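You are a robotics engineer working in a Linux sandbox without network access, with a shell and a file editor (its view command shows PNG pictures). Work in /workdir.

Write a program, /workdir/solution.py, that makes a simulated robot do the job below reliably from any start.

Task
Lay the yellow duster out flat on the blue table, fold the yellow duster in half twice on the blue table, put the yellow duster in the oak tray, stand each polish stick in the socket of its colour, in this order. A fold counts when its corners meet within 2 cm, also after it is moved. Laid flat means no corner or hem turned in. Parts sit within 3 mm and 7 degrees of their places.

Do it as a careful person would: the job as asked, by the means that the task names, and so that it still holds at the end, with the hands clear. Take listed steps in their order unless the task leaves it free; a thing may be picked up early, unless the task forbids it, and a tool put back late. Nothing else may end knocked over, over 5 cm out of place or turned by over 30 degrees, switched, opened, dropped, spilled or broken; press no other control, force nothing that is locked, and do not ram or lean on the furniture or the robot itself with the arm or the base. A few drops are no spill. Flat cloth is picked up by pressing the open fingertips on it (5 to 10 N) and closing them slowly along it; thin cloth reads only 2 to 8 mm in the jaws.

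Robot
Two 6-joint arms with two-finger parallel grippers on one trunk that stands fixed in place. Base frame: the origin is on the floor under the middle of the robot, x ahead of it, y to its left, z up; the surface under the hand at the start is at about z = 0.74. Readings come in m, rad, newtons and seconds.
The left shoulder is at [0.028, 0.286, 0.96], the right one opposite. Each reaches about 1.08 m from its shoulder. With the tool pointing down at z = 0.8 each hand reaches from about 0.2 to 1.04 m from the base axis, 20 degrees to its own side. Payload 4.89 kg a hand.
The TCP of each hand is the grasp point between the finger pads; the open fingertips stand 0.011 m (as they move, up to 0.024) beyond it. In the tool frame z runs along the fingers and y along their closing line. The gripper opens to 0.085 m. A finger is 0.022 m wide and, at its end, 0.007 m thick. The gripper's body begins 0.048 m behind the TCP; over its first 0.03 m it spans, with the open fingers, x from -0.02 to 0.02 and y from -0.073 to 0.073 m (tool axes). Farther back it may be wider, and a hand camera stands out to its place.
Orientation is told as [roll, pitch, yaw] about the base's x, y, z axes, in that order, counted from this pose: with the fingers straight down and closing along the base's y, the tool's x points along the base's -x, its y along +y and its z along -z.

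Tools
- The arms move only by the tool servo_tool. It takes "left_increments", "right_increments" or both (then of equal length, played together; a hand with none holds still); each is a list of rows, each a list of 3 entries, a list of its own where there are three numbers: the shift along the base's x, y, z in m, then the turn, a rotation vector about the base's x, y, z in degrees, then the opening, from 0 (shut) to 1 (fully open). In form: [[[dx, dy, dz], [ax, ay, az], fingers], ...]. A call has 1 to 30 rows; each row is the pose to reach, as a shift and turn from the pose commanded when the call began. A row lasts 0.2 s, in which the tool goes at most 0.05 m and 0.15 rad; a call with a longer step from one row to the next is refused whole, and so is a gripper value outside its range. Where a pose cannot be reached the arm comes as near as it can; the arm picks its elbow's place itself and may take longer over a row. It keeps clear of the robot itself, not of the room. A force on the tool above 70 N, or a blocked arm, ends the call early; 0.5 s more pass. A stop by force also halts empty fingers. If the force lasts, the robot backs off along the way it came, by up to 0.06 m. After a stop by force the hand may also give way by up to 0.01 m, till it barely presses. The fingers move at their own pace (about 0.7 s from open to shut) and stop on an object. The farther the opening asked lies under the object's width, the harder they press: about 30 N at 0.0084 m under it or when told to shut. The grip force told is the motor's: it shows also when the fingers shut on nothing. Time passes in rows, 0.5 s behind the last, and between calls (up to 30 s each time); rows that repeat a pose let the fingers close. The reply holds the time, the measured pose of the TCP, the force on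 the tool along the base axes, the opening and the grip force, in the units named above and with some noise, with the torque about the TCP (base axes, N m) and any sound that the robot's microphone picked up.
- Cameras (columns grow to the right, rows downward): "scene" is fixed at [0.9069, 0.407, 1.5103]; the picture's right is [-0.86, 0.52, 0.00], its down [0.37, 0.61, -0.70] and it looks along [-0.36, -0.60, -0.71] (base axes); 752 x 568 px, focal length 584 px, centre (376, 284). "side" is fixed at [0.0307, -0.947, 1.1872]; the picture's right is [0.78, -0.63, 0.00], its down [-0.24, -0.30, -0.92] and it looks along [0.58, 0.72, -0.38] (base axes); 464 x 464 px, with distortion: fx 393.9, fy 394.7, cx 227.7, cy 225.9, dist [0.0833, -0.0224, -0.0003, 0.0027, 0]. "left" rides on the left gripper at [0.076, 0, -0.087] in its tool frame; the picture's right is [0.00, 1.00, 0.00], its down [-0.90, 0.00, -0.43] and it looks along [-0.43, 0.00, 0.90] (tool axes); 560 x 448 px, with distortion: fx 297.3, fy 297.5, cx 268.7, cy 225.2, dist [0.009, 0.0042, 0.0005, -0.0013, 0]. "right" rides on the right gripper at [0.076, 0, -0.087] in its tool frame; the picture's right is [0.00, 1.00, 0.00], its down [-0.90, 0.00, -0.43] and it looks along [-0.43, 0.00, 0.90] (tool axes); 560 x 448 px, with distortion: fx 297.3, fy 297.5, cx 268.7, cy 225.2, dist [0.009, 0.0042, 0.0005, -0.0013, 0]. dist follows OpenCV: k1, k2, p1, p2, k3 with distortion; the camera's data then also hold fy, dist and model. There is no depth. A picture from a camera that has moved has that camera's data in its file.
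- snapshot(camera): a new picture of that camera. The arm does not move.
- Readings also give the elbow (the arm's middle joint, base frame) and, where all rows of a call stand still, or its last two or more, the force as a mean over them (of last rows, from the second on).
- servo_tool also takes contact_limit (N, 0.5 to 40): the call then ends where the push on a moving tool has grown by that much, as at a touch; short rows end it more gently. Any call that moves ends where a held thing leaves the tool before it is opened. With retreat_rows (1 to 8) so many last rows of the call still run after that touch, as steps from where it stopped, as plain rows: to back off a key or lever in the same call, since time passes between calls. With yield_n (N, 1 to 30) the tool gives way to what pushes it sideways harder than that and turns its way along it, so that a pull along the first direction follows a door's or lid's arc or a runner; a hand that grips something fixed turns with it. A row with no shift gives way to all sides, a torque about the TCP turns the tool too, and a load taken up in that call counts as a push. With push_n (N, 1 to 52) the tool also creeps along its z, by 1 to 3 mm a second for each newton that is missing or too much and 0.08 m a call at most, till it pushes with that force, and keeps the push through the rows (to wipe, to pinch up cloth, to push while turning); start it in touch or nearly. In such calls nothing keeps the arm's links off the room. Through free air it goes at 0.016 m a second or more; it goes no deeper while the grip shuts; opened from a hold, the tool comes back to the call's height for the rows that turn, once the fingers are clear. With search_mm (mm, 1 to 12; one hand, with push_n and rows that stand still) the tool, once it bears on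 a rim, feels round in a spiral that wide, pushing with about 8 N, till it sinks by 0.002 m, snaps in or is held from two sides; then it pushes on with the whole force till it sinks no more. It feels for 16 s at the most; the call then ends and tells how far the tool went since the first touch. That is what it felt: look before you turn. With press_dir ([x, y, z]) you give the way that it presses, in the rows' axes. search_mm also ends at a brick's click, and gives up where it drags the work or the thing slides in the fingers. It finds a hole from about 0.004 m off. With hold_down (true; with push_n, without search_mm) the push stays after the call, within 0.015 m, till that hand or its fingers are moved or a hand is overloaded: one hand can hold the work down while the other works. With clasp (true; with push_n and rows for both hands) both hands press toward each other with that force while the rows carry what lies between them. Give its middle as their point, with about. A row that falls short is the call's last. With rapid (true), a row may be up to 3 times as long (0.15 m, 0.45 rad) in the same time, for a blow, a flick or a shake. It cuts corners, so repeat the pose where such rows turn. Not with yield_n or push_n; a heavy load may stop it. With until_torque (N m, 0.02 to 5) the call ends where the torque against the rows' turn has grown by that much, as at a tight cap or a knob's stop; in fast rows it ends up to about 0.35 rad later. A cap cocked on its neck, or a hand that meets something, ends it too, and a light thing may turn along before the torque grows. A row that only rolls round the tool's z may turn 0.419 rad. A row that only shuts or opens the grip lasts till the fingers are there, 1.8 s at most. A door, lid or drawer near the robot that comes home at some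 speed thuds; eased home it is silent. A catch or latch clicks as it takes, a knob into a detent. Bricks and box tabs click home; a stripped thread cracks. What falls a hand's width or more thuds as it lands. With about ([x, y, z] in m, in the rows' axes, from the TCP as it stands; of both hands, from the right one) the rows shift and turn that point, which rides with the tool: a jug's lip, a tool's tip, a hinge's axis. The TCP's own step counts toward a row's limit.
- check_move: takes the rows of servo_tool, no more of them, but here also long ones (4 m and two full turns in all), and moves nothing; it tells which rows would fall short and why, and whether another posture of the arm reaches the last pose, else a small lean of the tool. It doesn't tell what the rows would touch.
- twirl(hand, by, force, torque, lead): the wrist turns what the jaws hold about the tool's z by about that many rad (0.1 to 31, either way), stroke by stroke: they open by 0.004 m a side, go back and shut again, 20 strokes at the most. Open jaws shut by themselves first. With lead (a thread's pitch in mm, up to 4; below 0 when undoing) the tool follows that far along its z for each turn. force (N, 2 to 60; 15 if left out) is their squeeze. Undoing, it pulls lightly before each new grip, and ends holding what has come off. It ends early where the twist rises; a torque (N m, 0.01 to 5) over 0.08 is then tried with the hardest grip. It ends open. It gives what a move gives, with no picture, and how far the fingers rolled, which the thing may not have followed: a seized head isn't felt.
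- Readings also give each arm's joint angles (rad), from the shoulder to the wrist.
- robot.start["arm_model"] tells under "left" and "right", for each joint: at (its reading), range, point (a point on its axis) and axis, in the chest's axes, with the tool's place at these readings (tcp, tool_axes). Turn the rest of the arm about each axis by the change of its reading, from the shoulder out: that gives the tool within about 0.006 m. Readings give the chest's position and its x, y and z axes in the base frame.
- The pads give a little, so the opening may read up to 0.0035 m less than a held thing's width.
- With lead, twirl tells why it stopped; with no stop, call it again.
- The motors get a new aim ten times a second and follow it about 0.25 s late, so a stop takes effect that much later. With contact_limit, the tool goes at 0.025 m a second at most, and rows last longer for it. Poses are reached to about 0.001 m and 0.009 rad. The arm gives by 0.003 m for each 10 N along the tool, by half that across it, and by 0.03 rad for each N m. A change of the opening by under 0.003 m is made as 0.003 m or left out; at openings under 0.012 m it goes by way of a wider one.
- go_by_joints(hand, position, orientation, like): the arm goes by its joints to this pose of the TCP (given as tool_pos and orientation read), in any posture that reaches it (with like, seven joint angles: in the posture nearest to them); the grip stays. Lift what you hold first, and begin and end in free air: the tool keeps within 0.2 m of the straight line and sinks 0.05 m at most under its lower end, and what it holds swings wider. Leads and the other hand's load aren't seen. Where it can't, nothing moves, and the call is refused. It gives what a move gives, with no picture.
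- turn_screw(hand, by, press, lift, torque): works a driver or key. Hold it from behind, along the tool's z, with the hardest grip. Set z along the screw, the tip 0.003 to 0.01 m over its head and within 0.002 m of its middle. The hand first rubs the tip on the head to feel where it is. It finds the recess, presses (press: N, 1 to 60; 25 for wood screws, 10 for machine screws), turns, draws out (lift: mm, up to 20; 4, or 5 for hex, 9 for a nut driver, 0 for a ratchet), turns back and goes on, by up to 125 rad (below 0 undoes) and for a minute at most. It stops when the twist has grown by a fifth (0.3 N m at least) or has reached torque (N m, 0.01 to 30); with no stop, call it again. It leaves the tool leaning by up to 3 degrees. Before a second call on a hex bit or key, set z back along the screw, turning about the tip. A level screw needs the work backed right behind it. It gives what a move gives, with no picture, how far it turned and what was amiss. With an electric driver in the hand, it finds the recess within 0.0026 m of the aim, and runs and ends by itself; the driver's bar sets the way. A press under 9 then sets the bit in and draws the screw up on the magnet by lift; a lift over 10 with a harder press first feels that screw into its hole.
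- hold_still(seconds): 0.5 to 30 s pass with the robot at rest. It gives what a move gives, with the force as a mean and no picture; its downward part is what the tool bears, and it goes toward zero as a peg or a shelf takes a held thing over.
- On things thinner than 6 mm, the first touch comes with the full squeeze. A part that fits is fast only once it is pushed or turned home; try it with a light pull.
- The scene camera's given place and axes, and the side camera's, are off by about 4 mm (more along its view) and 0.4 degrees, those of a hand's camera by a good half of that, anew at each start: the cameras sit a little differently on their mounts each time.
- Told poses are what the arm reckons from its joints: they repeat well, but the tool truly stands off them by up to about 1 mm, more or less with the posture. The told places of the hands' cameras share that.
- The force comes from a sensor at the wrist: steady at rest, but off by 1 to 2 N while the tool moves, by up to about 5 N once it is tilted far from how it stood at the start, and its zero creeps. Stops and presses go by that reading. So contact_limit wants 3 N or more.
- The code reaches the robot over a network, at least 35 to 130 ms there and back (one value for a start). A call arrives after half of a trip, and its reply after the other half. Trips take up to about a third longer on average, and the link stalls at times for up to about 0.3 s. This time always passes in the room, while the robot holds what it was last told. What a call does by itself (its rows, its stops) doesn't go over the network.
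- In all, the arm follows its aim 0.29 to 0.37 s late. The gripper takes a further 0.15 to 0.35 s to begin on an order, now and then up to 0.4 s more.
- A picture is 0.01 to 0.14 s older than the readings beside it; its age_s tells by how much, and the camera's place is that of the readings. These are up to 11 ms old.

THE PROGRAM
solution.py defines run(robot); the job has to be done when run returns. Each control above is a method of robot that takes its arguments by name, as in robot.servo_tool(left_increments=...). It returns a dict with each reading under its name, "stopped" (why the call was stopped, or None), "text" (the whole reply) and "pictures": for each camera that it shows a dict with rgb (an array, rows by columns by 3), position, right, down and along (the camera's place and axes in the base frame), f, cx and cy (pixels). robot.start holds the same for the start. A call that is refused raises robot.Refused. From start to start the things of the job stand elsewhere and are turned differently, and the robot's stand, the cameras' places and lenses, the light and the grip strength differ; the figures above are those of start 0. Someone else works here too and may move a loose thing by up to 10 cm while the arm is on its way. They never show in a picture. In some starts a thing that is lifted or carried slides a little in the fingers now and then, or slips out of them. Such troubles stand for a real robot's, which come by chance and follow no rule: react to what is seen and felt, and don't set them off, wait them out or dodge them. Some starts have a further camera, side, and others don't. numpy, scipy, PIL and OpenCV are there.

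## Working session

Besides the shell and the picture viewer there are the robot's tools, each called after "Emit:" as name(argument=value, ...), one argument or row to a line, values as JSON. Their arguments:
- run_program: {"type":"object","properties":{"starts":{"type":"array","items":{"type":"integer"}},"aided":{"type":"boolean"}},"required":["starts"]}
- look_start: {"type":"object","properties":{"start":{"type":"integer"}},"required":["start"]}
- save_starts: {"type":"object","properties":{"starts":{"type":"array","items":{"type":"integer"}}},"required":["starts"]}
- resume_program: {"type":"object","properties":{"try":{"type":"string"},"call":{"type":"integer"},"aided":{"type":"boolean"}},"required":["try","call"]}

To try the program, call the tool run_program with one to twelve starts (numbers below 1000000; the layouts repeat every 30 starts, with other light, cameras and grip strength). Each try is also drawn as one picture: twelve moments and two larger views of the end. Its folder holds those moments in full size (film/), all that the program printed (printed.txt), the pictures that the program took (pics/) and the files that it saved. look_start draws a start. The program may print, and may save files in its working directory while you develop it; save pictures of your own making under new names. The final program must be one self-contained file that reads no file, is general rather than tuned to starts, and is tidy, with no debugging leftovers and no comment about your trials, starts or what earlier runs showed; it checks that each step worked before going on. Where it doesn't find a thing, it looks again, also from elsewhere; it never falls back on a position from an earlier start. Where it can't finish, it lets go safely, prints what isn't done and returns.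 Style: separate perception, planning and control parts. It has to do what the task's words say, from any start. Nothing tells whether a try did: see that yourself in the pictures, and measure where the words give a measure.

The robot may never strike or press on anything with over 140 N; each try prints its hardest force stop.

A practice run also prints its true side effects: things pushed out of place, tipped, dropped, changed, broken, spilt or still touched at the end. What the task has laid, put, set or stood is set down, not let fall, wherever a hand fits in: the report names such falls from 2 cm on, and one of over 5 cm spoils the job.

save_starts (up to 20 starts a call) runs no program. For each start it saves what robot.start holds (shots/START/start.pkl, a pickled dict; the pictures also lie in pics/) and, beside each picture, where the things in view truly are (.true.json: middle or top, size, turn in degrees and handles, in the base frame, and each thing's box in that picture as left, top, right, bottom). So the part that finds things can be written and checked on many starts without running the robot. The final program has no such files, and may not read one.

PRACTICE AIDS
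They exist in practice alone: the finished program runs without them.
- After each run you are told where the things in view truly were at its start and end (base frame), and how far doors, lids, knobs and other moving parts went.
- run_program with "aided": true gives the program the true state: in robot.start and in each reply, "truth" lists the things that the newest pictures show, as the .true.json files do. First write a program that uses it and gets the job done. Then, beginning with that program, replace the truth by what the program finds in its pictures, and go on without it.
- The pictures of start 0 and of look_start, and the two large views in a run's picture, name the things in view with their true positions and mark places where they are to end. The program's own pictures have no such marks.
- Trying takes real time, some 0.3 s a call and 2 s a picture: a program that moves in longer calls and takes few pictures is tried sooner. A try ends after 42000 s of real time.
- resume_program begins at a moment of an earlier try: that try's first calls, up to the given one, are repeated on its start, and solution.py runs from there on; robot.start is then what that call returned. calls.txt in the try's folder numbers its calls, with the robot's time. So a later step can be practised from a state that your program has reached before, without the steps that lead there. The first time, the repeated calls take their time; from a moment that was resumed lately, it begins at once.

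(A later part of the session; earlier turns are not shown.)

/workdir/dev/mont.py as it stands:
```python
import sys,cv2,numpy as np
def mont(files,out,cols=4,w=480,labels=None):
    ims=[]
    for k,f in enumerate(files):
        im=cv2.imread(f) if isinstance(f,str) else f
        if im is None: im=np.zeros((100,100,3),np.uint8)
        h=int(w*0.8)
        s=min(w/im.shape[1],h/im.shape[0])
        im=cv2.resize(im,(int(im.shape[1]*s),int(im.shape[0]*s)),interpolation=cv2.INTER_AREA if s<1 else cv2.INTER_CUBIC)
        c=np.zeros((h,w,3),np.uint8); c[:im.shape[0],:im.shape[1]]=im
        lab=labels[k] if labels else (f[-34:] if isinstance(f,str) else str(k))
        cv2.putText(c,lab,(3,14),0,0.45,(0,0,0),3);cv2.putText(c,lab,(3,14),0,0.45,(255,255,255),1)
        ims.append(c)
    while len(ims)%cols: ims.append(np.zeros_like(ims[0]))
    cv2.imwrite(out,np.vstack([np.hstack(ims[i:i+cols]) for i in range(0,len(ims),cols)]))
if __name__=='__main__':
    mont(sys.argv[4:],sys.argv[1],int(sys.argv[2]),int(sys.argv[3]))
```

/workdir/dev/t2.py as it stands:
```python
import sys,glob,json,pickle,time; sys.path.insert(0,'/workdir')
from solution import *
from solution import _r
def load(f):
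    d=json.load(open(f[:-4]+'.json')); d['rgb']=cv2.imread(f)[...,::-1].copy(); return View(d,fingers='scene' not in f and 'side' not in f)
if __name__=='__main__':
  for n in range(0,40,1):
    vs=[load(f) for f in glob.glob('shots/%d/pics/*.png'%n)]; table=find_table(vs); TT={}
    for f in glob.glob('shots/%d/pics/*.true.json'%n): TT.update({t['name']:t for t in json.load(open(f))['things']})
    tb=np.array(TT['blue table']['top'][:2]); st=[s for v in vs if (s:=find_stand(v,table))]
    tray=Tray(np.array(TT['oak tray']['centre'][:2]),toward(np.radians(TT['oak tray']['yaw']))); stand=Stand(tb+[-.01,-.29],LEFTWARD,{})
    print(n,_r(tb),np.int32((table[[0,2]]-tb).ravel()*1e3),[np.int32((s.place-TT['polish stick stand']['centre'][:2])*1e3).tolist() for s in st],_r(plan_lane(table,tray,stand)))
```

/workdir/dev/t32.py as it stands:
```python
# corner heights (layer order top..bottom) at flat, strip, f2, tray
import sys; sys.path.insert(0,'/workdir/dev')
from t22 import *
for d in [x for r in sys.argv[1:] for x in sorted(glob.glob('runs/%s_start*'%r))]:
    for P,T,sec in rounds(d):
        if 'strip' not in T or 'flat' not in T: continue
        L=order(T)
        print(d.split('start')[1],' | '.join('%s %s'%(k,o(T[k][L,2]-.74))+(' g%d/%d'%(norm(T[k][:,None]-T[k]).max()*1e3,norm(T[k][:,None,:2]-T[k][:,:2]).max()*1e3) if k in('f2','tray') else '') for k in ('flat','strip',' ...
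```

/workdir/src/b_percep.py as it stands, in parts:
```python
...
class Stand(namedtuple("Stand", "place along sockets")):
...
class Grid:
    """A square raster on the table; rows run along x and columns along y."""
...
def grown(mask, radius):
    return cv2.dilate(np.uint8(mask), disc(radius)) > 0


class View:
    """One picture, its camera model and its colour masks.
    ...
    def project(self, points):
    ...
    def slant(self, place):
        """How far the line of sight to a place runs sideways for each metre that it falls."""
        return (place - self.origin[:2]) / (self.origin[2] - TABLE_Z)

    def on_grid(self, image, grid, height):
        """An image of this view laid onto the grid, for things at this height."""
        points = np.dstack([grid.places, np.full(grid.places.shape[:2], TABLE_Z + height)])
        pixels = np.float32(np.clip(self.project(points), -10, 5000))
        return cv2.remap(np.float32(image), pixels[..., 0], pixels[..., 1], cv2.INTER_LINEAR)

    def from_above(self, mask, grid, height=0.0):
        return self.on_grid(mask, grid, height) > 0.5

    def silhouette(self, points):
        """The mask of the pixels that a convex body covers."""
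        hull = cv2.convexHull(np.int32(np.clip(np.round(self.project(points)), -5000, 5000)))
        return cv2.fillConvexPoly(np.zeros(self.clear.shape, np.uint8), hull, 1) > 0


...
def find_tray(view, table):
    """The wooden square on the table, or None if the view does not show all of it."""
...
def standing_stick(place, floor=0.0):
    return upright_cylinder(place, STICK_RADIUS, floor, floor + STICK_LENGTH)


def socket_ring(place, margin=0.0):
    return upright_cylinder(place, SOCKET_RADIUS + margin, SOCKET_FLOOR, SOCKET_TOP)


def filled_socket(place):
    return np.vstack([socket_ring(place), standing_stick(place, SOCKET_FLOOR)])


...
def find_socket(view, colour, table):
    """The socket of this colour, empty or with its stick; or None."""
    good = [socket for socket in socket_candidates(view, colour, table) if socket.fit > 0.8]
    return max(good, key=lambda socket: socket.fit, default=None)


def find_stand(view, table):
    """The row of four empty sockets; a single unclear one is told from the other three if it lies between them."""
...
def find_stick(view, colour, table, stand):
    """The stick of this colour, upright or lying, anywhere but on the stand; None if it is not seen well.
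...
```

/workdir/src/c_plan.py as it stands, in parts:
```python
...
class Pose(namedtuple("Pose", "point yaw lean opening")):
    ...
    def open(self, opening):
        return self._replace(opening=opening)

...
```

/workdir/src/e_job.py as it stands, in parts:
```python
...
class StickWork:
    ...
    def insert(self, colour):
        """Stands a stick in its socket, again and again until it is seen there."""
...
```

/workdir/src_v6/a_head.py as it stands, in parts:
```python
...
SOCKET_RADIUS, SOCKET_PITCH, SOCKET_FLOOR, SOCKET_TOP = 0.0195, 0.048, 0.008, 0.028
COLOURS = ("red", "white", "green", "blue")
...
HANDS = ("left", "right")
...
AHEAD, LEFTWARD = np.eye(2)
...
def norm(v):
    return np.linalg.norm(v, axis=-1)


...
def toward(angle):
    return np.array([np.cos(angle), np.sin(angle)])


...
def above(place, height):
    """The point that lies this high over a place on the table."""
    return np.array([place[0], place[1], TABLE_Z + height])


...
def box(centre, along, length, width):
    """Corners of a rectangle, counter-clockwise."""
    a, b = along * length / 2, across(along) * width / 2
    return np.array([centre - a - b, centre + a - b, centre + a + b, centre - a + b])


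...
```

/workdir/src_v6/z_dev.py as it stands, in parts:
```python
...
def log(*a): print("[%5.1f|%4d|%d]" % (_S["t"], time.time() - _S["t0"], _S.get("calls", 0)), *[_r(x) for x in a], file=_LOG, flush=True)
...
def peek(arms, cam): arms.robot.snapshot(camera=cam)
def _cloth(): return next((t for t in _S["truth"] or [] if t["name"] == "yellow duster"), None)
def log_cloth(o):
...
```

```bash
cd /workdir && cp -r src src_v7 && python3 dev/seq.py 074; python3 dev/t32.py 074; tail -8 runs/074_start227/log.txt | cut -c1-200; ls runs/074_start227 | tail -50 | tr '\n' ' '
```

```text
212: 22 26 one 46 t 46 B19 95 s 91 s 100 i 100 FLAT@298 100 B w2.3/2.3 g3 w5.3 C3.6(40) C3.3(40) g20 AGAIN@400 27 one 26 one 36 one 34 B29 60 t 56 t 56 B27 90 s 100 i 100 FLAT@676 100 B w2.3/6.3 r2.3 g7 w5.3 C3.6(40) g16 S3.6(40) L3.3(41) g13 TRAY ok@815 !srch DONE@1008
215: 34 B 37 t 38 B23 66 t 62 B27 88 s 100 i 100 FLAT@312 100 B w6.0/6.7 l2.4 r2.9 r2.4 g3 w7.6 C4.3(21) C4.3(22) g15 S4.0(21) L3.6(21) g9 TRAY ok@459 !srch DONE@607
219: 41 t 55 B22 73 t 67 B17 69 t 67 B23 82 s 92 t 90 B27 88 s 100 i 100 FLAT@432 100 B w2.3/2.3 g3 w3.6 C3.6(42) C4.3(42) g15 S3.6(43) L2.9(43) g11 TRAY ok@568 !srch DONE@759
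223: 34 !slip 34 B27 45 t 46 B15 57 t 57 B26 90 s 100 i 100 FLAT@332 100 B w5.1/4.3 l2.7 r2.4 g3 w4.3 C4.9(20) C5.1(19) g14 S4.1(19) L3.2(19) g10 TRAY ok@471 !srch DONE@645
224: 35 B 36 B25 44 t 44 B24 56 t 56 B25 65 t 65 B26 96 s 99 i 100 FLAT@457 100 B w2.8/2.8 l2.4 r2.4 g5 w3.8 C3.8(34) g11 S6.6(3) L3.8(33) g11 TRAY ok@607 !srch DONE@737
225: 30 B24 53 t 51 B25 86 s 100 i 100 FLAT@255 100 B w2.3/2.3 g6 w6.4 C4.4(21) C4.4(22) g15 S3.9(21) L3.2(22) g12 TRAY ok@388 !srch DONE@611
227: 37 B25 67 t 67 B27 90 s 100 i 100 FLAT@279 100 B w2.9/2.9 g5 w4.0 C4.4(21) C4.0(21) g11 S4.4(21) L3.6(22) g8 TRAY ok@408 TROUBLE the blue socket was not found@451
228: 36 B24 64 t 60 B24 79 t 72 B27 86 s 96 i 99 FLAT@333 99 B w4.0/2.5 l2.5 g8 w4.7 C5.6(6) C4.7(10) g20 AGAIN@465 27 one 67 t 71 B26 88 s 100 i 99 FLAT@628 99 B w4.7/2.5 l2.5 g9 w4.0 C4.0(37) C4.0(36) g11 S3.7(37) L3.1(36) g8 TRAY ok@769 !srch DONE@951
229: 35 B32 50 t 54 B33 47 t 48 B22 70 t 74 B20 88 s 91 t 93 B26 94 s 100 i 99 FLAT@496 99 B w3.7/4.8 l2.3 r2.3 g4 w4.4 C4.4(24) g11 S3.9(24) L3.2(24) g11 TRAY ok@636 !srch DONE@820
231: 35 t 38 B31 48 t 49 B16 62 t 66 B17 64 t 67 B26 88 s 100 i 100 FLAT@385 100 B w2.4/2.4 g7 w5.3 C4.3(33) C4.1(33) g14 S6.0(5) L4.1(34) g6 TRAY ok@520 !srch DONE@684
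232: 31 B27 46 t 47 B15 61 t 64 B25 87 s 99 i 99 t 99 B27 87 s 100 i 100 FLAT@456 100 B w2.4/2.4 g24 w4.8 C4.1(39) C3.6(40) g29 AGAIN@550 28 one 56 t 56 B15 66 t 68 B19 69 t 75 B26 90 s 100 i 100 FLAT@836 100 B w2.4/2.4 g5 w3.6 C4.1(39) g13 S4.1(40) L3.2(39) g11 TRAY ok@964 !srch DONE@1095
238: 34 t 40 B20 72 t 70 B26 90 s 100 i 100 FLAT@293 100 B w2.4/2.4 g5 w5.3 C3.5(39) g8 S3.3(39) L2.9(39) g11 TRAY ok@436 !srch DONE@649
212 flat   1   1  11   3 | strip   3   1   1   4 | f2   5   3   2   1 g20/20
212 flat   1   5   6   1 | strip   1   1   1   2 | f2   4   3   2   1 g16/16 | tray   9   8   7   6 g13/13
215 flat   1   5   9   1 | strip   2   1   1   3 | f2   5   4   3   1 g15/15 | tray  11  10   8   6 g9/9
219 flat   1   1   1   1 | strip   2   1   1   3 | f2   4   3   1   2 g15/15 | tray  10   7   6   6 g11/11
223 flat   2   1  12   1 | strip   4   1   1   2 | f2   7   4   4   1 g14/13 | tray  12   8   7   6 g10/10
224 flat   1   2  13   1 | strip   3   1   1   4 | f2   7   4   3   1 g11/10 | tray  13  13  11   9 g11/11
225 flat   5   1   1   1 | strip   7   1   1   3 | f2  10   3   2   1 g15/13 | tray  16  10   8   6 g12/11
227 flat   1   1   4   4 | strip   3   1   1   6 | f2   5   4   2   1 g11/11 | tray  11   9   7   6 g8/7
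228 flat  10   1   1   1 | strip  13   5   1   2 | f2  17   5   1   1 g20/20
228 flat   1   1   2   8 | strip   3   1   1  10 | f2   5   3   1   1 g11/11 | tray  11   8   6   6 g8/8
229 flat   1   1   5   1 | strip   8   7   1   4 | f2   9   9   4   1 g11/8 | tray  14  13   7   6 g11/10
231 flat   1   1   1   5 | strip   2   1   1   8 | f2   6   4   3   1 g14/13 | tray  11   9   8   6 g6/5
232 flat  18   3   2   1 | strip  19   1   1   2 | f2  22   3   1   1 g29/21
232 flat   1   2   1   1 | strip   3   1   1   2 | f2   5   2   1   1 g13/13 | tray  10   7   6   6 g11/11
238 flat   1   1   5   1 | strip   2   1   1   3 | f2   6   4   3   1 g8/7 | tray  11  10   8   6 g11/11
[388.4| 778|171] scoop 4.4 21.8
[393.9| 803|173] tray seen [-2.0, 7.0]
[402.0| 836|175] laid 3.6 22.2
[408.2| 847|180] CLOTH pic32 cover 0.24 rect 150 x 145 fill 0.97 whole 1 sides [141, 142, 138, 142] diag [197, 202] blunt [3, 4, 1, 2] ang [94, 84, 95, 85]
[408.2| 847|180]    true open 0.27 top 23 gaps [6, 4, 5, 4, 8, 3] z [11, 9, 7, 6]
[408.2| 847|180] TRAY ok
[451.8| 885|209] TROUBLE the blue socket was not found
[454.7| 886|210] END
p024_left.png p025_left.json p025_left.png p026_left.json p026_left.png p027_left.json p027_left.png p028_left.json p028_left.png p029_right.json p029_right.png p030_right.json p030_right.png p031_right.json p031_right.png p032_right.json p032_right.png p033_right.json p033_right.png p034_scene.json p034_scene.png p035_left.json p035_left.png p036_left.json p036_left.png p037_right.json p037_right.png p038_right.json p038_right.png p039_left.json p039_left.png p040_left.json p040_left.png p041_right.json p041_right.png p042_right.json p042_right.png p043_left.json p043_left.png p044_left.json p044_left.png p045_right.json p045_right.png p046_right.json p046_right.png p047_right.json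 p047_right.png pics printed.txt solution.py 
```

```bash
cd /workdir && cat dev/t5.py | head -30; cat dev/masks.py | head -30; head -12 runs/074_start227/log.txt | cut -c1-220
```

```text
import sys,glob,json,time,pickle; sys.path.insert(0,'/workdir'); sys.path.insert(0,'/workdir/dev')
from solution import *
from solution import _r
from t2 import load
TB={}
for n in range(30):
    for f in glob.glob('shots/%d/pics/*.true.json'%n):
        for t in json.load(open(f))['things']:
            if t['name']=='blue table': TB[n]=np.array(t['top'][:2])
def start_of(d): return int(d.split('start')[1])
if __name__=='__main__':
  for d in sorted(glob.glob('runs/02[48]_start*')):
    n=start_of(d); fs=sorted(glob.glob('shots/%d/pics/*.png'%n)); first=[load(f) for f in fs[:3]]; vs=[load(f) for f in sorted(glob.glob(d+'/p00[1-4]*.png'))]
    tb=TB[n%30]; tr=np.array([tb-[.34,.605],tb+[.34,.605]])
    print(d[5:],[np.int32((find_table(v)[[0,2]]-tr).ravel()*1e3).tolist() for v in (first,first[:2]+vs)])
import sys; sys.path.insert(0,'dev')
from tp import *; from mont import mont
def paint(f):
    v=load(f); im=cv2.imread(f); o=(im*0.25).astype(np.uint8)
    for k,c in(('table',(70,50,40)),('warm',(40,90,140)),('white',(255,255,255)),('yellow',(0,255,255)),('red',(0,0,255)),('green',(0,255,0)),('blue',(255,120,0))): o[v.masks[k]]=c
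    return o
if __name__=='__main__': mont([paint(f) for f in sys.argv[1:]],'v/a.jpg',4,480,[f[-30:] for f in sys.argv[1:]])
[ 22.7|  22|14] table [[0.375, -0.615], [1.05, 0.51]] tray [[0.535, -0.331], [1.0, 0.0]] stand [0.694, -0.395]
[ 22.7|  22|14] [0.375, 0.015, 0.45]
[ 24.4|  25|16] CLOTH pic8 cover 0.36 rect 216 x 181 fill 0.80 whole 1 sides [145, 152, 152, 171] diag [235, 202] blunt [1, 1, 0, 1] ang [100, 146, 110, 126]
[ 24.4|  25|16]    true open 0.37 top 56 gaps [155, 129, 70, 164, 191, 88] z [2, 1, 10, 1]
[ 27.4|  27|18] stick blue [[0.692, 0.235], None, 0.938] [[0.693, 0.234, 0.77], 0]
[ 27.4|  27|18] shift blue left [[0.692, 0.235, 0.773], 0.0, [0.0, -0.0], 0.046] [0.5, 0.35] 0.006
[ 34.3|  33|21] grasp left 0.026 21.5
[ 38.3|  37|23] set down [0.548, 0.052, -0.5]
[ 42.2|  42|27] stick blue [[0.5, 0.35], None, 0.942] [[0.501, 0.35, 0.77], 0]
[ 44.9|  46|29] stick green [[0.747, 0.197], None, 0.955] [[0.747, 0.195, 0.77], 0]
[ 44.9|  46|29] shift green left [[0.747, 0.197, 0.773], 0.0, [0.0, -0.0], 0.046] [0.74, 0.33] 0.006
[ 51.2|  51|32] grasp left 0.026 21.6
```

View /workdir/runs/074_start227/p033_right.png

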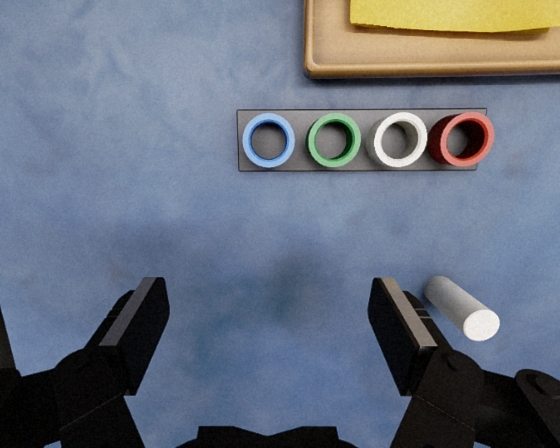

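```bash
cd /workdir && cat dev/tp.py | head -60; cat dev/t2.py | head -12; python3 dev/masks.py runs/074_start227/p033_right.png runs/074_start227/p005*.png runs/074_start227/p038_right.png runs/074_start227/p009*.png
```

```text
import sys,glob,json,time; import cv2,numpy as np
exec(open('src/a_head.py').read()+open('src/b_percep.py').read())
def load(f):
    d=json.load(open(f[:-4]+'.json')); d['rgb']=cv2.imread(f)[...,::-1].copy(); return View(d)
if __name__=='__main__':
  E={};t0=time.time()
  for n in range(40):
    fs=[f for f in glob.glob('shots/%d/pics/*.png'%n) if 'side' not in f]; vs=[load(f) for f in fs]; table=find_table(vs)
    TT={}
    for f in fs: TT.update({t['name']:t for t in json.load(open(f[:-4]+'.true.json'))['things']})
    tb=np.array(TT['blue table']['top'][:2]); out=[n,np.round(np.r_[table.min(0)-tb,table.max(0)-tb],2).tolist()]
    stand=box(tb+[-.01,-.29],np.array([0,1.]),.26,.1) if 'polish stick stand' not in TT else box(np.array(TT['polish stick stand']['centre'][:2]),np.array([0,1.]),.21,.06)
    for f,v in zip(fs,vs):
        k=f.split('_')[-1][0]; T={t['name']:t for t in json.load(open(f[:-4]+'.true.json'))['things']}
        tr=find_tray(v,table)
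        if tr: E.setdefault(k+'tray',[]).append(norm(tr.centre-TT['oak tray']['centre'][:2]))
        for c in COLOURS:
            s=find_stick(v,c,table,stand); t=TT.get(c+' polish stick')
            if s:
                e=norm(s.place-t['centre'][:2]) if t else 9; E.setdefault(k+c,[]).append(e)
                if e>0.012 or s.axis is not None: out.append('%s %s e%.3f f%.2f%s'%(k,c,e,s.fit,'' if s.axis is None else ' LY'))
            elif k!='s' and c+' polish stick' in T: out.append('%s %s miss'%(k,c))
            s=find_socket(v,c,table)
            if s and 'polish stick stand' in TT:
                d=s[0]-TT['polish stick stand']['centre'][:2]; E.setdefault(k+'sock'+c,[]).append(np.r_[d,s[1]])
    print(*out)
  for k,v in sorted(E.items()):
    v=np.array(v); print(k,len(v),np.percentile(v,[0,50,100],axis=0).round(4).T.tolist())
  print(time.time()-t0)
import sys,glob,json,pickle,time; sys.path.insert(0,'/workdir')
from solution import *
from solution import _r
def load(f):
    d=json.load(open(f[:-4]+'.json')); d['rgb']=cv2.imread(f)[...,::-1].copy(); return View(d,fingers='scene' not in f and 'side' not in f)
if __name__=='__main__':
  for n in range(0,40,1):
    vs=[load(f) for f in glob.glob('shots/%d/pics/*.png'%n)]; table=find_table(vs); TT={}
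    for f in glob.glob('shots/%d/pics/*.true.json'%n): TT.update({t['name']:t for t in json.load(open(f))['things']})
    tb=np.array(TT['blue table']['top'][:2]); st=[s for v in vs if (s:=find_stand(v,table))]
    tray=Tray(np.array(TT['oak tray']['centre'][:2]),toward(np.radians(TT['oak tray']['yaw']))); stand=Stand(tb+[-.01,-.29],LEFTWARD,{})
    print(n,_r(tb),np.int32((table[[0,2]]-tb).ravel()*1e3),[np.int32((s.place-TT['polish stick stand']['centre'][:2])*1e3).tolist() for s in st],_r(plan_lane(table,tray,stand)))
```

View /workdir/v/a.jpg

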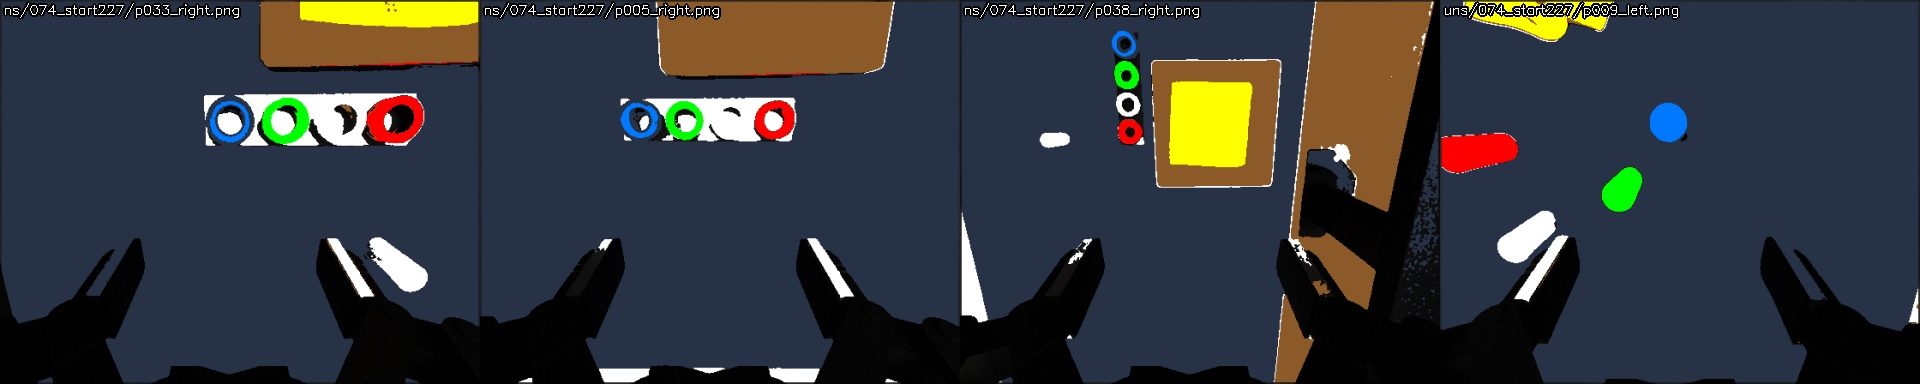

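Emit:
save_starts(
  starts=[1020,1021,1022,1023,1024,1025,1026,1027,1028,1029,1030,1031,1032,1033,1034,1035,1036,1037,1038,1039],
)

```text
shots/1020: start.pkl, pics/000_scene.true.json, pics/000_right.true.json, pics/000_left.true.json, pics/000_side.true.json
shots/1021: start.pkl, pics/000_scene.true.json, pics/000_right.true.json, pics/000_left.true.json, pics/000_side.true.json
shots/1022: start.pkl, pics/000_scene.true.json, pics/000_right.true.json, pics/000_left.true.json, pics/000_side.true.json
shots/1023: start.pkl, pics/000_scene.true.json, pics/000_right.true.json, pics/000_left.true.json, pics/000_side.true.json
shots/1024: start.pkl, pics/000_scene.true.json, pics/000_right.true.json, pics/000_left.true.json, pics/000_side.true.json
shots/1025: start.pkl, pics/000_scene.true.json, pics/000_right.true.json, pics/000_left.true.json, pics/000_side.true.json
shots/1026: start.pkl, pics/000_scene.true.json, pics/000_right.true.json, pics/000_left.true.json, pics/000_side.true.json
shots/1027: start.pkl, pics/000_scene.true.json, pics/000_right.true.json, pics/000_left.true.json, pics/000_side.true.json
shots/1028: start.pkl, pics/000_scene.true.json, pics/000_right.true.json, pics/000_left.true.json, pics/000_side.true.json
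shots/1029: start.pkl, pics/000_scene.true.json, pics/000_right.true.json, pics/000_left.true.json, pics/000_side.true.json
shots/1030: start.pkl, pics/000_scene.true.json, pics/000_right.true.json, pics/000_left.true.json, pics/000_side.true.json
shots/1031: start.pkl, pics/000_scene.true.json, pics/000_right.true.json, pics/000_left.true.json, pics/000_side.true.json
shots/1032: start.pkl, pics/000_scene.true.json, pics/000_right.true.json, pics/000_left.true.json, pics/000_side.true.json
shots/1033: start.pkl, pics/000_scene.true.json, pics/000_right.true.json, pics/000_left.true.json, pics/000_side.true.json
shots/1034: start.pkl, pics/000_scene.true.json, pics/000_right.true.json, pics/000_left.true.json, pics/000_side.true.json
shots/1035: start.pkl, pics/000_scene.true.json, pics/000_right.true.json, pics/000_left.true.json, pics/000_side.true.json
shots/1036: start.pkl, pics/000_scene.true.json, pics/000_right.true.json, pics/000_left.true.json, pics/000_side.true.json
shots/1037: start.pkl, pics/000_scene.true.json, pics/000_right.true.json, pics/000_left.true.json, pics/000_side.true.json
shots/1038: start.pkl, pics/000_scene.true.json, pics/000_right.true.json, pics/000_left.true.json, pics/000_side.true.json
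shots/1039: start.pkl, pics/000_scene.true.json, pics/000_right.true.json, pics/000_left.true.json, pics/000_side.true.json
```

Emit:
save_starts(
  starts=[1040,1041,1042,1043,1044,1045,1046,1047,1048,1049,1050,1051,1052,1053,1054,1055,1056,1057,1058,1059],
)

```text
shots/1040: start.pkl, pics/000_scene.true.json, pics/000_right.true.json, pics/000_left.true.json, pics/000_side.true.json
shots/1041: start.pkl, pics/000_scene.true.json, pics/000_right.true.json, pics/000_left.true.json, pics/000_side.true.json
shots/1042: start.pkl, pics/000_scene.true.json, pics/000_right.true.json, pics/000_left.true.json, pics/000_side.true.json
shots/1043: start.pkl, pics/000_scene.true.json, pics/000_right.true.json, pics/000_left.true.json, pics/000_side.true.json
shots/1044: start.pkl, pics/000_scene.true.json, pics/000_right.true.json, pics/000_left.true.json, pics/000_side.true.json
shots/1045: start.pkl, pics/000_scene.true.json, pics/000_right.true.json, pics/000_left.true.json, pics/000_side.true.json
shots/1046: start.pkl, pics/000_scene.true.json, pics/000_right.true.json, pics/000_left.true.json, pics/000_side.true.json
shots/1047: start.pkl, pics/000_scene.true.json, pics/000_right.true.json, pics/000_left.true.json, pics/000_side.true.json
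shots/1048: start.pkl, pics/000_scene.true.json, pics/000_right.true.json, pics/000_left.true.json, pics/000_side.true.json
shots/1049: start.pkl, pics/000_scene.true.json, pics/000_right.true.json, pics/000_left.true.json, pics/000_side.true.json
shots/1050: start.pkl, pics/000_scene.true.json, pics/000_right.true.json, pics/000_left.true.json, pics/000_side.true.json
shots/1051: start.pkl, pics/000_scene.true.json, pics/000_right.true.json, pics/000_left.true.json, pics/000_side.true.json
shots/1052: start.pkl, pics/000_scene.true.json, pics/000_right.true.json, pics/000_left.true.json, pics/000_side.true.json
shots/1053: start.pkl, pics/000_scene.true.json, pics/000_right.true.json, pics/000_left.true.json, pics/000_side.true.json
shots/1054: start.pkl, pics/000_scene.true.json, pics/000_right.true.json, pics/000_left.true.json, pics/000_side.true.json
shots/1055: start.pkl, pics/000_scene.true.json, pics/000_right.true.json, pics/000_left.true.json, pics/000_side.true.json
shots/1056: start.pkl, pics/000_scene.true.json, pics/000_right.true.json, pics/000_left.true.json, pics/000_side.true.json
shots/1057: start.pkl, pics/000_scene.true.json, pics/000_right.true.json, pics/000_left.true.json, pics/000_side.true.json
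shots/1058: start.pkl, pics/000_scene.true.json, pics/000_right.true.json, pics/000_left.true.json, pics/000_side.true.json
shots/1059: start.pkl, pics/000_scene.true.json, pics/000_right.true.json, pics/000_left.true.json, pics/000_side.true.json
```

Emit:
save_starts(
  starts=[1060,1061,1062,1063,1064,1065,1066,1067,1068,1069,1070,1071,1072,1073,1074,1075,1076,1077,1078,1079],
)

```text
shots/1060: start.pkl, pics/000_scene.true.json, pics/000_right.true.json, pics/000_left.true.json, pics/000_side.true.json
shots/1061: start.pkl, pics/000_scene.true.json, pics/000_right.true.json, pics/000_left.true.json, pics/000_side.true.json
shots/1062: start.pkl, pics/000_scene.true.json, pics/000_right.true.json, pics/000_left.true.json, pics/000_side.true.json
shots/1063: start.pkl, pics/000_scene.true.json, pics/000_right.true.json, pics/000_left.true.json, pics/000_side.true.json
shots/1064: start.pkl, pics/000_scene.true.json, pics/000_right.true.json, pics/000_left.true.json, pics/000_side.true.json
shots/1065: start.pkl, pics/000_scene.true.json, pics/000_right.true.json, pics/000_left.true.json, pics/000_side.true.json
shots/1066: start.pkl, pics/000_scene.true.json, pics/000_right.true.json, pics/000_left.true.json, pics/000_side.true.json
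shots/1067: start.pkl, pics/000_scene.true.json, pics/000_right.true.json, pics/000_left.true.json, pics/000_side.true.json
shots/1068: start.pkl, pics/000_scene.true.json, pics/000_right.true.json, pics/000_left.true.json, pics/000_side.true.json
shots/1069: start.pkl, pics/000_scene.true.json, pics/000_right.true.json, pics/000_left.true.json, pics/000_side.true.json
shots/1070: start.pkl, pics/000_scene.true.json, pics/000_right.true.json, pics/000_left.true.json, pics/000_side.true.json
shots/1071: start.pkl, pics/000_scene.true.json, pics/000_right.true.json, pics/000_left.true.json, pics/000_side.true.json
shots/1072: start.pkl, pics/000_scene.true.json, pics/000_right.true.json, pics/000_left.true.json, pics/000_side.true.json
shots/1073: start.pkl, pics/000_scene.true.json, pics/000_right.true.json, pics/000_left.true.json, pics/000_side.true.json
shots/1074: start.pkl, pics/000_scene.true.json, pics/000_right.true.json, pics/000_left.true.json, pics/000_side.true.json
shots/1075: start.pkl, pics/000_scene.true.json, pics/000_right.true.json, pics/000_left.true.json, pics/000_side.true.json
shots/1076: start.pkl, pics/000_scene.true.json, pics/000_right.true.json, pics/000_left.true.json, pics/000_side.true.json
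shots/1077: start.pkl, pics/000_scene.true.json, pics/000_right.true.json, pics/000_left.true.json, pics/000_side.true.json
shots/1078: start.pkl, pics/000_scene.true.json, pics/000_right.true.json, pics/000_left.true.json, pics/000_side.true.json
shots/1079: start.pkl, pics/000_scene.true.json, pics/000_right.true.json, pics/000_left.true.json, pics/000_side.true.json
```

Emit:
save_starts(
  starts=[1080,1081,1082,1083,1084,1085,1086,1087,1088,1089,1090,1091,1092,1093,1094,1095,1096,1097,1098,1099],
)

```text
shots/1080: start.pkl, pics/000_scene.true.json, pics/000_right.true.json, pics/000_left.true.json, pics/000_side.true.json
shots/1081: start.pkl, pics/000_scene.true.json, pics/000_right.true.json, pics/000_left.true.json, pics/000_side.true.json
shots/1082: start.pkl, pics/000_scene.true.json, pics/000_right.true.json, pics/000_left.true.json, pics/000_side.true.json
shots/1083: start.pkl, pics/000_scene.true.json, pics/000_right.true.json, pics/000_left.true.json, pics/000_side.true.json
shots/1084: start.pkl, pics/000_scene.true.json, pics/000_right.true.json, pics/000_left.true.json, pics/000_side.true.json
shots/1085: start.pkl, pics/000_scene.true.json, pics/000_right.true.json, pics/000_left.true.json, pics/000_side.true.json
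shots/1086: start.pkl, pics/000_scene.true.json, pics/000_right.true.json, pics/000_left.true.json, pics/000_side.true.json
shots/1087: start.pkl, pics/000_scene.true.json, pics/000_right.true.json, pics/000_left.true.json, pics/000_side.true.json
shots/1088: start.pkl, pics/000_scene.true.json, pics/000_right.true.json, pics/000_left.true.json, pics/000_side.true.json
shots/1089: start.pkl, pics/000_scene.true.json, pics/000_right.true.json, pics/000_left.true.json, pics/000_side.true.json
shots/1090: start.pkl, pics/000_scene.true.json, pics/000_right.true.json, pics/000_left.true.json, pics/000_side.true.json
shots/1091: start.pkl, pics/000_scene.true.json, pics/000_right.true.json, pics/000_left.true.json, pics/000_side.true.json
shots/1092: start.pkl, pics/000_scene.true.json, pics/000_right.true.json, pics/000_left.true.json, pics/000_side.true.json
shots/1093: start.pkl, pics/000_scene.true.json, pics/000_right.true.json, pics/000_left.true.json, pics/000_side.true.json
shots/1094: start.pkl, pics/000_scene.true.json, pics/000_right.true.json, pics/000_left.true.json, pics/000_side.true.json
shots/1095: start.pkl, pics/000_scene.true.json, pics/000_right.true.json, pics/000_left.true.json, pics/000_side.true.json
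shots/1096: start.pkl, pics/000_scene.true.json, pics/000_right.true.json, pics/000_left.true.json, pics/000_side.true.json
shots/1097: start.pkl, pics/000_scene.true.json, pics/000_right.true.json, pics/000_left.true.json, pics/000_side.true.json
shots/1098: start.pkl, pics/000_scene.true.json, pics/000_right.true.json, pics/000_left.true.json, pics/000_side.true.json
shots/1099: start.pkl, pics/000_scene.true.json, pics/000_right.true.json, pics/000_left.true.json, pics/000_side.true.json
```

Emit:
save_starts(
  starts=[1100,1101,1102,1103,1104,1105,1106,1107,1108,1109,1110,1111,1112,1113,1114,1115,1116,1117,1118,1119],
)

```text
shots/1100: start.pkl, pics/000_scene.true.json, pics/000_right.true.json, pics/000_left.true.json, pics/000_side.true.json
shots/1101: start.pkl, pics/000_scene.true.json, pics/000_right.true.json, pics/000_left.true.json, pics/000_side.true.json
shots/1102: start.pkl, pics/000_scene.true.json, pics/000_right.true.json, pics/000_left.true.json, pics/000_side.true.json
shots/1103: start.pkl, pics/000_scene.true.json, pics/000_right.true.json, pics/000_left.true.json, pics/000_side.true.json
shots/1104: start.pkl, pics/000_scene.true.json, pics/000_right.true.json, pics/000_left.true.json, pics/000_side.true.json
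shots/1105: start.pkl, pics/000_scene.true.json, pics/000_right.true.json, pics/000_left.true.json, pics/000_side.true.json
shots/1106: start.pkl, pics/000_scene.true.json, pics/000_right.true.json, pics/000_left.true.json, pics/000_side.true.json
shots/1107: start.pkl, pics/000_scene.true.json, pics/000_right.true.json, pics/000_left.true.json, pics/000_side.true.json
shots/1108: start.pkl, pics/000_scene.true.json, pics/000_right.true.json, pics/000_left.true.json, pics/000_side.true.json
shots/1109: start.pkl, pics/000_scene.true.json, pics/000_right.true.json, pics/000_left.true.json, pics/000_side.true.json
shots/1110: start.pkl, pics/000_scene.true.json, pics/000_right.true.json, pics/000_left.true.json, pics/000_side.true.json
shots/1111: start.pkl, pics/000_scene.true.json, pics/000_right.true.json, pics/000_left.true.json, pics/000_side.true.json
shots/1112: start.pkl, pics/000_scene.true.json, pics/000_right.true.json, pics/000_left.true.json, pics/000_side.true.json
shots/1113: start.pkl, pics/000_scene.true.json, pics/000_right.true.json, pics/000_left.true.json, pics/000_side.true.json
shots/1114: start.pkl, pics/000_scene.true.json, pics/000_right.true.json, pics/000_left.true.json, pics/000_side.true.json
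shots/1115: start.pkl, pics/000_scene.true.json, pics/000_right.true.json, pics/000_left.true.json, pics/000_side.true.json
shots/1116: start.pkl, pics/000_scene.true.json, pics/000_right.true.json, pics/000_left.true.json, pics/000_side.true.json
shots/1117: start.pkl, pics/000_scene.true.json, pics/000_right.true.json, pics/000_left.true.json, pics/000_side.true.json
shots/1118: start.pkl, pics/000_scene.true.json, pics/000_right.true.json, pics/000_left.true.json, pics/000_side.true.json
shots/1119: start.pkl, pics/000_scene.true.json, pics/000_right.true.json, pics/000_left.true.json, pics/000_side.true.json
```

```bash
cd /workdir && nproc && cat > dev/ev.py <<'E'
# perception evaluation over saved starts (and logged runs): python3 dev/ev.py shots|RUN...
import sys,glob,json,os; import cv2,numpy as np
from multiprocessing import Pool
cv2.setNumThreads(1)
exec(open('src/a_head.py').read()+open('src/b_percep.py').read())
TB={}; ORDER={}
for n in range(30):
    for f in glob.glob('shots/%d/pics/*.true.json'%n):
        for t in json.load(open(f))['things']:
            if t['name']=='blue table': TB[n]=np.array(t['top'][:2])
def load(f):
    d=json.load(open(f[:-4]+'.json')); d['rgb']=cv2.imread(f)[...,::-1].copy()
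    T=d.get('truth') if 'runs' in f else json.load(open(f[:-4]+'.true.json'))['things']
    n=int(f.split('start')[1].split('/')[0]) if 'runs' in f else int(f.split('/')[1])
    return View(d,fingers=True),{t['name']:t for t in T or []},box(TB[n%30],AHEAD,.68,1.21),d['rgb']
def seen(v,pts,others,most=.6):
    p=np.int32(v.project(pts)); h,w=v.clear.shape
    if (p<6).any() or (p>[w-7,h-7]).any() or norm(v.slant(pts.mean(0)[:2]))>most: return False
    s=v.silhouette(pts)
    if (grown(s,3)&~v.clear).any(): return False
    return not any((v.silhouette(o)&s).sum()>.04*s.sum() for o in others)
def one(f):
    v,T,table,_=load(f); R=[]
    if not T: return R
    S={c:T[c+' polish stick'] for c in COLOURS if c+' polish stick' in T}
    B={c:standing_stick(np.array(t['centre'][:2]),t['centre'][2]-.77) for c,t in S.items()}
    held=any(t['centre'][2]>.79 for t in S.values())
    st=T.get('polish stick stand'); mid=np.array(st['centre'][:2]) if st else table.mean(0)+[-.01,-.29]; al=toward(np.radians(st['yaw'] if st else -90))
    stand=Stand(mid,al,{c:mid+al*(k-1.5)*SOCKET_PITCH for k,c in enumerate(COLOURS)}); hgt=v.origin[2]-.74
    cl=T.get('yellow duster'); aloft=cl and cl['top_z']>.83
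    if aloft: return R
    inn={c:c in S and norm(stand.sockets[c]-S[c]['centre'][:2])<.005 and S[c]['centre'][2]<.785 for c in COLOURS}
    for c in COLOURS:
        if not held and not inn[c]:
            s=find_stick(v,c,table,stand); e=norm(s.place-S[c]['centre'][:2]) if s and c in S else 9
            near=cl and c in S and norm(np.array(cl['centre'][:2])-S[c]['centre'][:2])<.16
            if s and (e>.014 or (s.axis is not None)!=(S[c].get('tilt',0)>40)): R.append(('stick',c,'FALSE',s.fit,s.place,e))
            elif c in S and not near and seen(v,B[c],[b for k,b in B.items() if k!=c]): R.append(('stick',c,'ok' if s else 'miss',s.fit if s else 0,np.array(S[c]['centre'][:2]),e))
        if hgt<.42:
            s=find_socket(v,c,table); e=norm(s.place-stand.sockets[c]) if s else 9
            if s and e>.012: R.append(('socket',c,'FALSE',s.fit,s.place,e))
            elif st and seen(v,filled_socket(stand.sockets[c]),[b for k,b in B.items() if k!=c or not inn[c]],.35):
                R.append(('filled' if inn[c] else 'socket',c,'miss' if not s else 'ok' if s.filled==inn[c] else 'STATE',s.fit if s else 0,stand.sockets[c],e))
    if st and not held and not any(inn.values()) and hgt<.45 and seen(v,np.vstack([socket_ring(p) for p in stand.sockets.values()]),B.values(),.45):
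        s=find_stand(v,table); e=max(norm(s.sockets[c]-stand.sockets[c]) for c in COLOURS) if s else 9; R.append(('stand','','miss' if not s else 'ok' if e<.012 else 'FALSE',1,mid,e))
    if (t:=T.get('oak tray')) and not held:
        c=np.array(t['centre'][:2]); pts=np.array([above(p,h) for p in box(c,toward(np.radians(t['yaw'])),.22,.22) for h in (0,.028)])
        s=find_tray(v,table); e=norm(s.place-c) if s else 9
        if s and e>.015 or seen(v,pts,B.values(),.45): R.append(('tray','','miss' if not s else 'ok' if e<.015 else 'FALSE',1,c,e))
    return [(f,*r) for r in R]
def crops(bad,out='v/a.jpg',half=.06):
    ims=[]
    for f,kind,c,res,fit,p,e in bad[:24]:
        v,T,_,rgb=load(f); h=.16 if kind in('tray','stand') else half; g=Grid(p,h,h/75)
        im=np.uint8(v.on_grid(rgb,g,.028))[...,::-1].copy(); o=(im*.25).astype(np.uint8)
        for k,col in(('warm',(40,90,140)),('white',(255,255,255)),('yellow',(0,255,255)),('red',(0,0,255)),('green',(0,255,0)),('blue',(255,120,0))): o[v.from_above(v.masks[k],g,.028)]=col
        im=np.hstack([im,o]); cv2.putText(im,'%s %s %s %s'%(f.split('/')[1][-4:]+('' if 'shots' in f else f.split('/')[2][:4]),kind,c,res),(2,12),0,.42,(0,255,255),1); ims.append(im)
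    if not ims: return
    ims+=[ims[0]*0]*(-len(ims)%4); cv2.imwrite(out,np.vstack([np.hstack(ims[i:i+4]) for i in range(0,len(ims),4)]))
if __name__=='__main__':
    fs=[f for a in sys.argv[1:] for h in HANDS for f in sorted(glob.glob('shots/*/pics/000_%s.png'%h if a=='shots' else 'runs/%s_start*/p*_%s.png'%(a,h)))]
    R=[r for rs in Pool().map(one,fs,8) for r in rs]
    for key in sorted({r[1:3] for r in R}):
        X=[r for r in R if r[1:3]==key]; ok=[r for r in X if r[3]=='ok']
        print(*key,{k:sum(r[3]==k for r in X) for k in ('ok','miss','FALSE','STATE') if any(r[3]==k for r in X)},'fit',np.percentile([r[4] for r in ok],[0,5,50]).round(2) if ok else '','err',np.percentile([r[6]*1e3 for r in ok],[50,95]).round(1) if ok else '')
    import pickle; bad=[r for r in R if r[3]!='ok']; pickle.dump(R,open('dev/ev.pkl','wb'))
    seenk=set(); U=[r for r in bad if (k:=(r[0].split('/')[1],*r[1:4])) not in seenk and not seenk.add(k)]
    crops(U[::max(1,len(U)//24)])
E
time python3 dev/ev.py shots
```

```text
2
socket blue {'ok': 1} fit [0.87 0.87 0.87] err [0.7 0.7]
socket green {'ok': 3} fit [0.93 0.93 0.93] err [1.7 4.3]
socket red {'ok': 12} fit [0.88 0.89 0.91] err [2.1 4. ]
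socket white {'ok': 8, 'FALSE': 1} fit [0.95 0.95 0.96] err [1.4 4.1]
stand  {'ok': 14} fit [1. 1. 1.] err [2.9 4.6]
stick blue {'ok': 29, 'miss': 3} fit [0.73 0.77 0.9 ] err [2.2 4.7]
stick green {'ok': 37} fit [0.79 0.85 0.91] err [2.5 4.9]
stick red {'ok': 14, 'miss': 1} fit [0.88 0.89 0.96] err [2.6 4.1]
stick white {'ok': 23} fit [0.84 0.85 0.9 ] err [2.8 5.5]
tray  {'ok': 8} fit [1. 1. 1.] err [3.  5.7]
real	0m37.546s
user	1m2.613s
sys	0m7.652s
```

View /workdir/v/a.jpg

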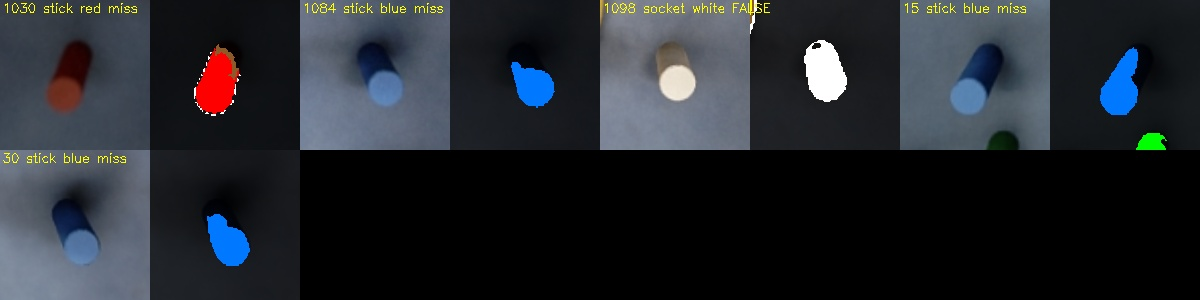

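```bash
cd /workdir && cat > dev/t34.py <<'E'
import sys; sys.path.insert(0,'dev')
from ev import *
R={}
for f in sorted(glob.glob('shots/*/pics/000_right.png')+glob.glob('shots/*/pics/000_left.png')+glob.glob('runs/0[567][1489]_start*/p003_*.png')):
    if 'scene' in f: continue
    v,T,table,rgb=load(f); m=v.masks['table']
    if m.sum()<20000: continue
    u=np.median(rgb[m],0); n=int(f.split('start')[1].split('/')[0]) if 'runs' in f else int(f.split('/')[1])
    R.setdefault(n%30,[]).append((np.log(u[2]/u[0]),np.log(u[1]**2/u[0]/u[2]),u[1],f))
A=np.array([x[:3] for v in R.values() for x in v]); print(len(A),np.percentile(A,[0,2,10,50,90,98,100],axis=0).round(2).T)
print({k:'%d-%d'%(min(x[0] for x in v)*100,max(x[0] for x in v)*100) for k,v in sorted(R.items())})
L=sorted(x for v in R.values() for x in v); print([(round(x[0],2),x[3][5:22]) for x in L[-8:]+L[:4]])
from mont import mont
fs=[x[3] for x in L[-6:]+L[:3]]+[x[3] for x in sorted(L,key=lambda x:x[2])[::len(L)-1]]+[max(L,key=lambda x:x[1])[3]]
mont([cv2.imread(f) for f in fs],'v/a.jpg',4,330,[f[5:22] for f in fs])
E
python3 dev/t34.py
```

```text
328 [[ 1.1000e-01  1.3000e-01  1.8000e-01  2.6000e-01  3.4000e-01  3.7000e-01
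   4.1000e-01]
 [-1.3000e-01 -9.0000e-02 -7.0000e-02 -4.0000e-02 -0.0000e+00  2.0000e-02
   4.0000e-02]
 [ 6.3000e+01  1.0200e+02  1.1000e+02  1.2600e+02  1.4600e+02  1.6838e+02
   1.8300e+02]]
{0: '13-29', 1: '11-35', 2: '17-38', 3: '16-29', 4: '18-32', 5: '18-34', 6: '14-37', 7: '19-35', 8: '17-34', 9: '11-38', 10: '17-41', 11: '19-34', 12: '18-31', 13: '16-26', 14: '14-36', 15: '20-29', 16: '13-31', 17: '25-36', 18: '17-35', 19: '19-37', 20: '17-36', 21: '17-32', 22: '17-34', 23: '16-36', 24: '10-37', 25: '21-37', 26: '21-37', 27: '19-31', 28: '11-38', 29: '15-35'}
[(np.float64(0.37), '054_start26/p003_'), (np.float64(0.38), '/1069/pics/000_le'), (np.float64(0.38), '/1052/pics/000_le'), (np.float64(0.38), '/1078/pics/000_ri'), (np.float64(0.38), '/1119/pics/000_le'), (np.float64(0.38), '068_start182/p003'), (np.float64(0.4), '061_start160/p003'), (np.float64(0.41), '059_start130/p003'), (np.float64(0.11), '059_start144/p003'), (np.float64(0.12), '/1021/pics/000_ri'), (np.float64(0.12), '061_start159/p003'), (np.float64(0.12), '/1029/pics/000_le')]
```

View /workdir/v/a.jpg

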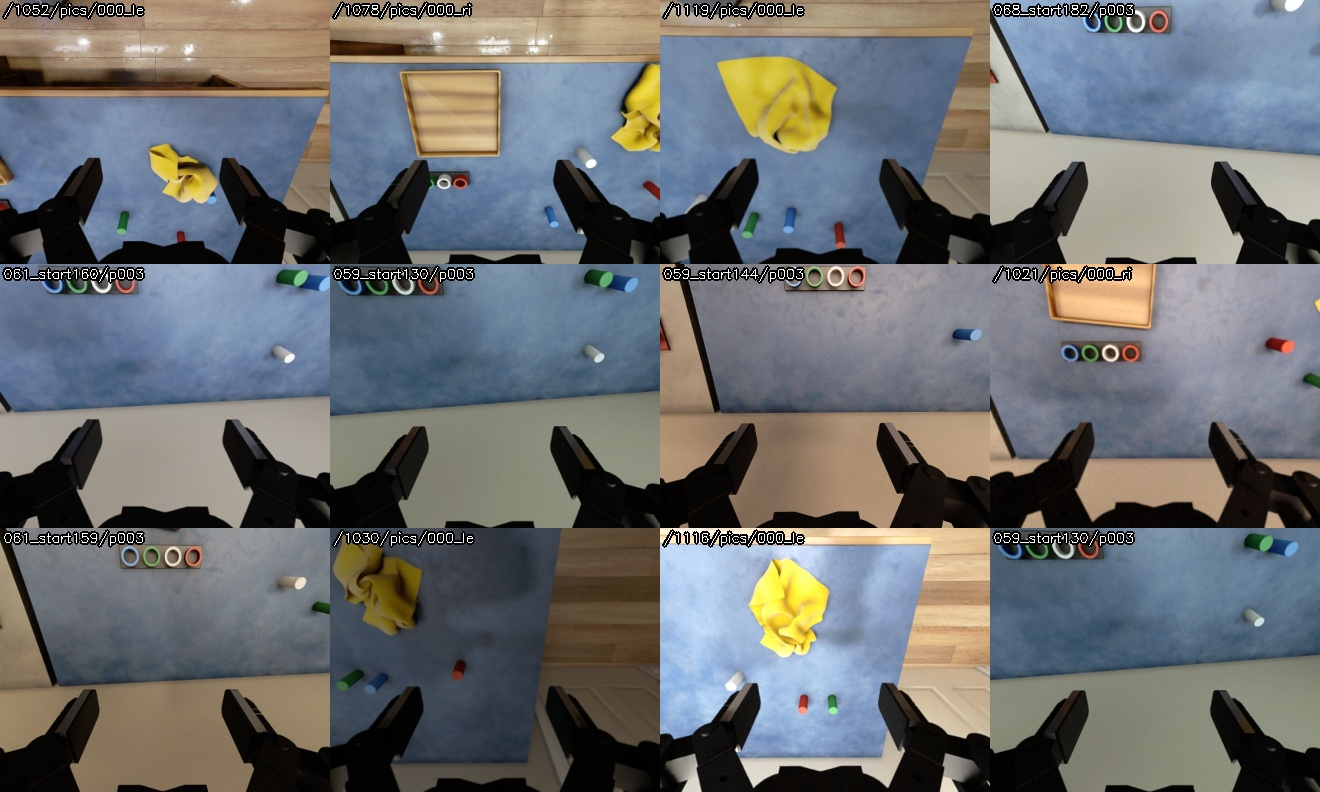

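```bash
cd /workdir && time python3 dev/ev.py 074 068 061 059
```

```text
filled blue {'ok': 88, 'miss': 7, 'STATE': 5} fit [0.8  0.81 0.87] err [2.  4.1]
filled green {'ok': 118, 'STATE': 9} fit [0.9  0.92 0.96] err [1.8 3.9]
filled red {'ok': 98, 'STATE': 11} fit [0.89 0.93 0.96] err [2.  3.5]
filled white {'ok': 130, 'STATE': 13} fit [0.84 0.87 0.93] err [1.7 3.8]
socket blue {'ok': 287, 'miss': 9} fit [0.8  0.83 0.89] err [1.9 4.7]
socket green {'ok': 358} fit [0.84 0.91 0.96] err [1.7 4.2]
socket red {'ok': 191, 'FALSE': 1} fit [0.88 0.91 0.96] err [1.8 4. ]
socket white {'ok': 246, 'FALSE': 6} fit [0.8  0.89 0.94] err [1.8 4.4]
stand  {'ok': 144, 'miss': 1} fit [1. 1. 1.] err [2.3 5.1]
stick blue {'ok': 320, 'miss': 4} fit [0.72 0.78 0.94] err [2.4 5.1]
stick green {'ok': 347, 'miss': 2, 'FALSE': 3} fit [0.72 0.84 0.94] err [2.3 5.2]
stick red {'ok': 351, 'FALSE': 1} fit [0.78 0.9  0.94] err [2.3 5.4]
stick white {'ok': 347, 'miss': 3, 'FALSE': 1} fit [0.77 0.85 0.95] err [2.3 5.5]
tray  {'ok': 114, 'miss': 2} fit [1. 1. 1.] err [2.7 8.1]
real	4m48.779s
user	8m25.508s
sys	0m47.595s
```

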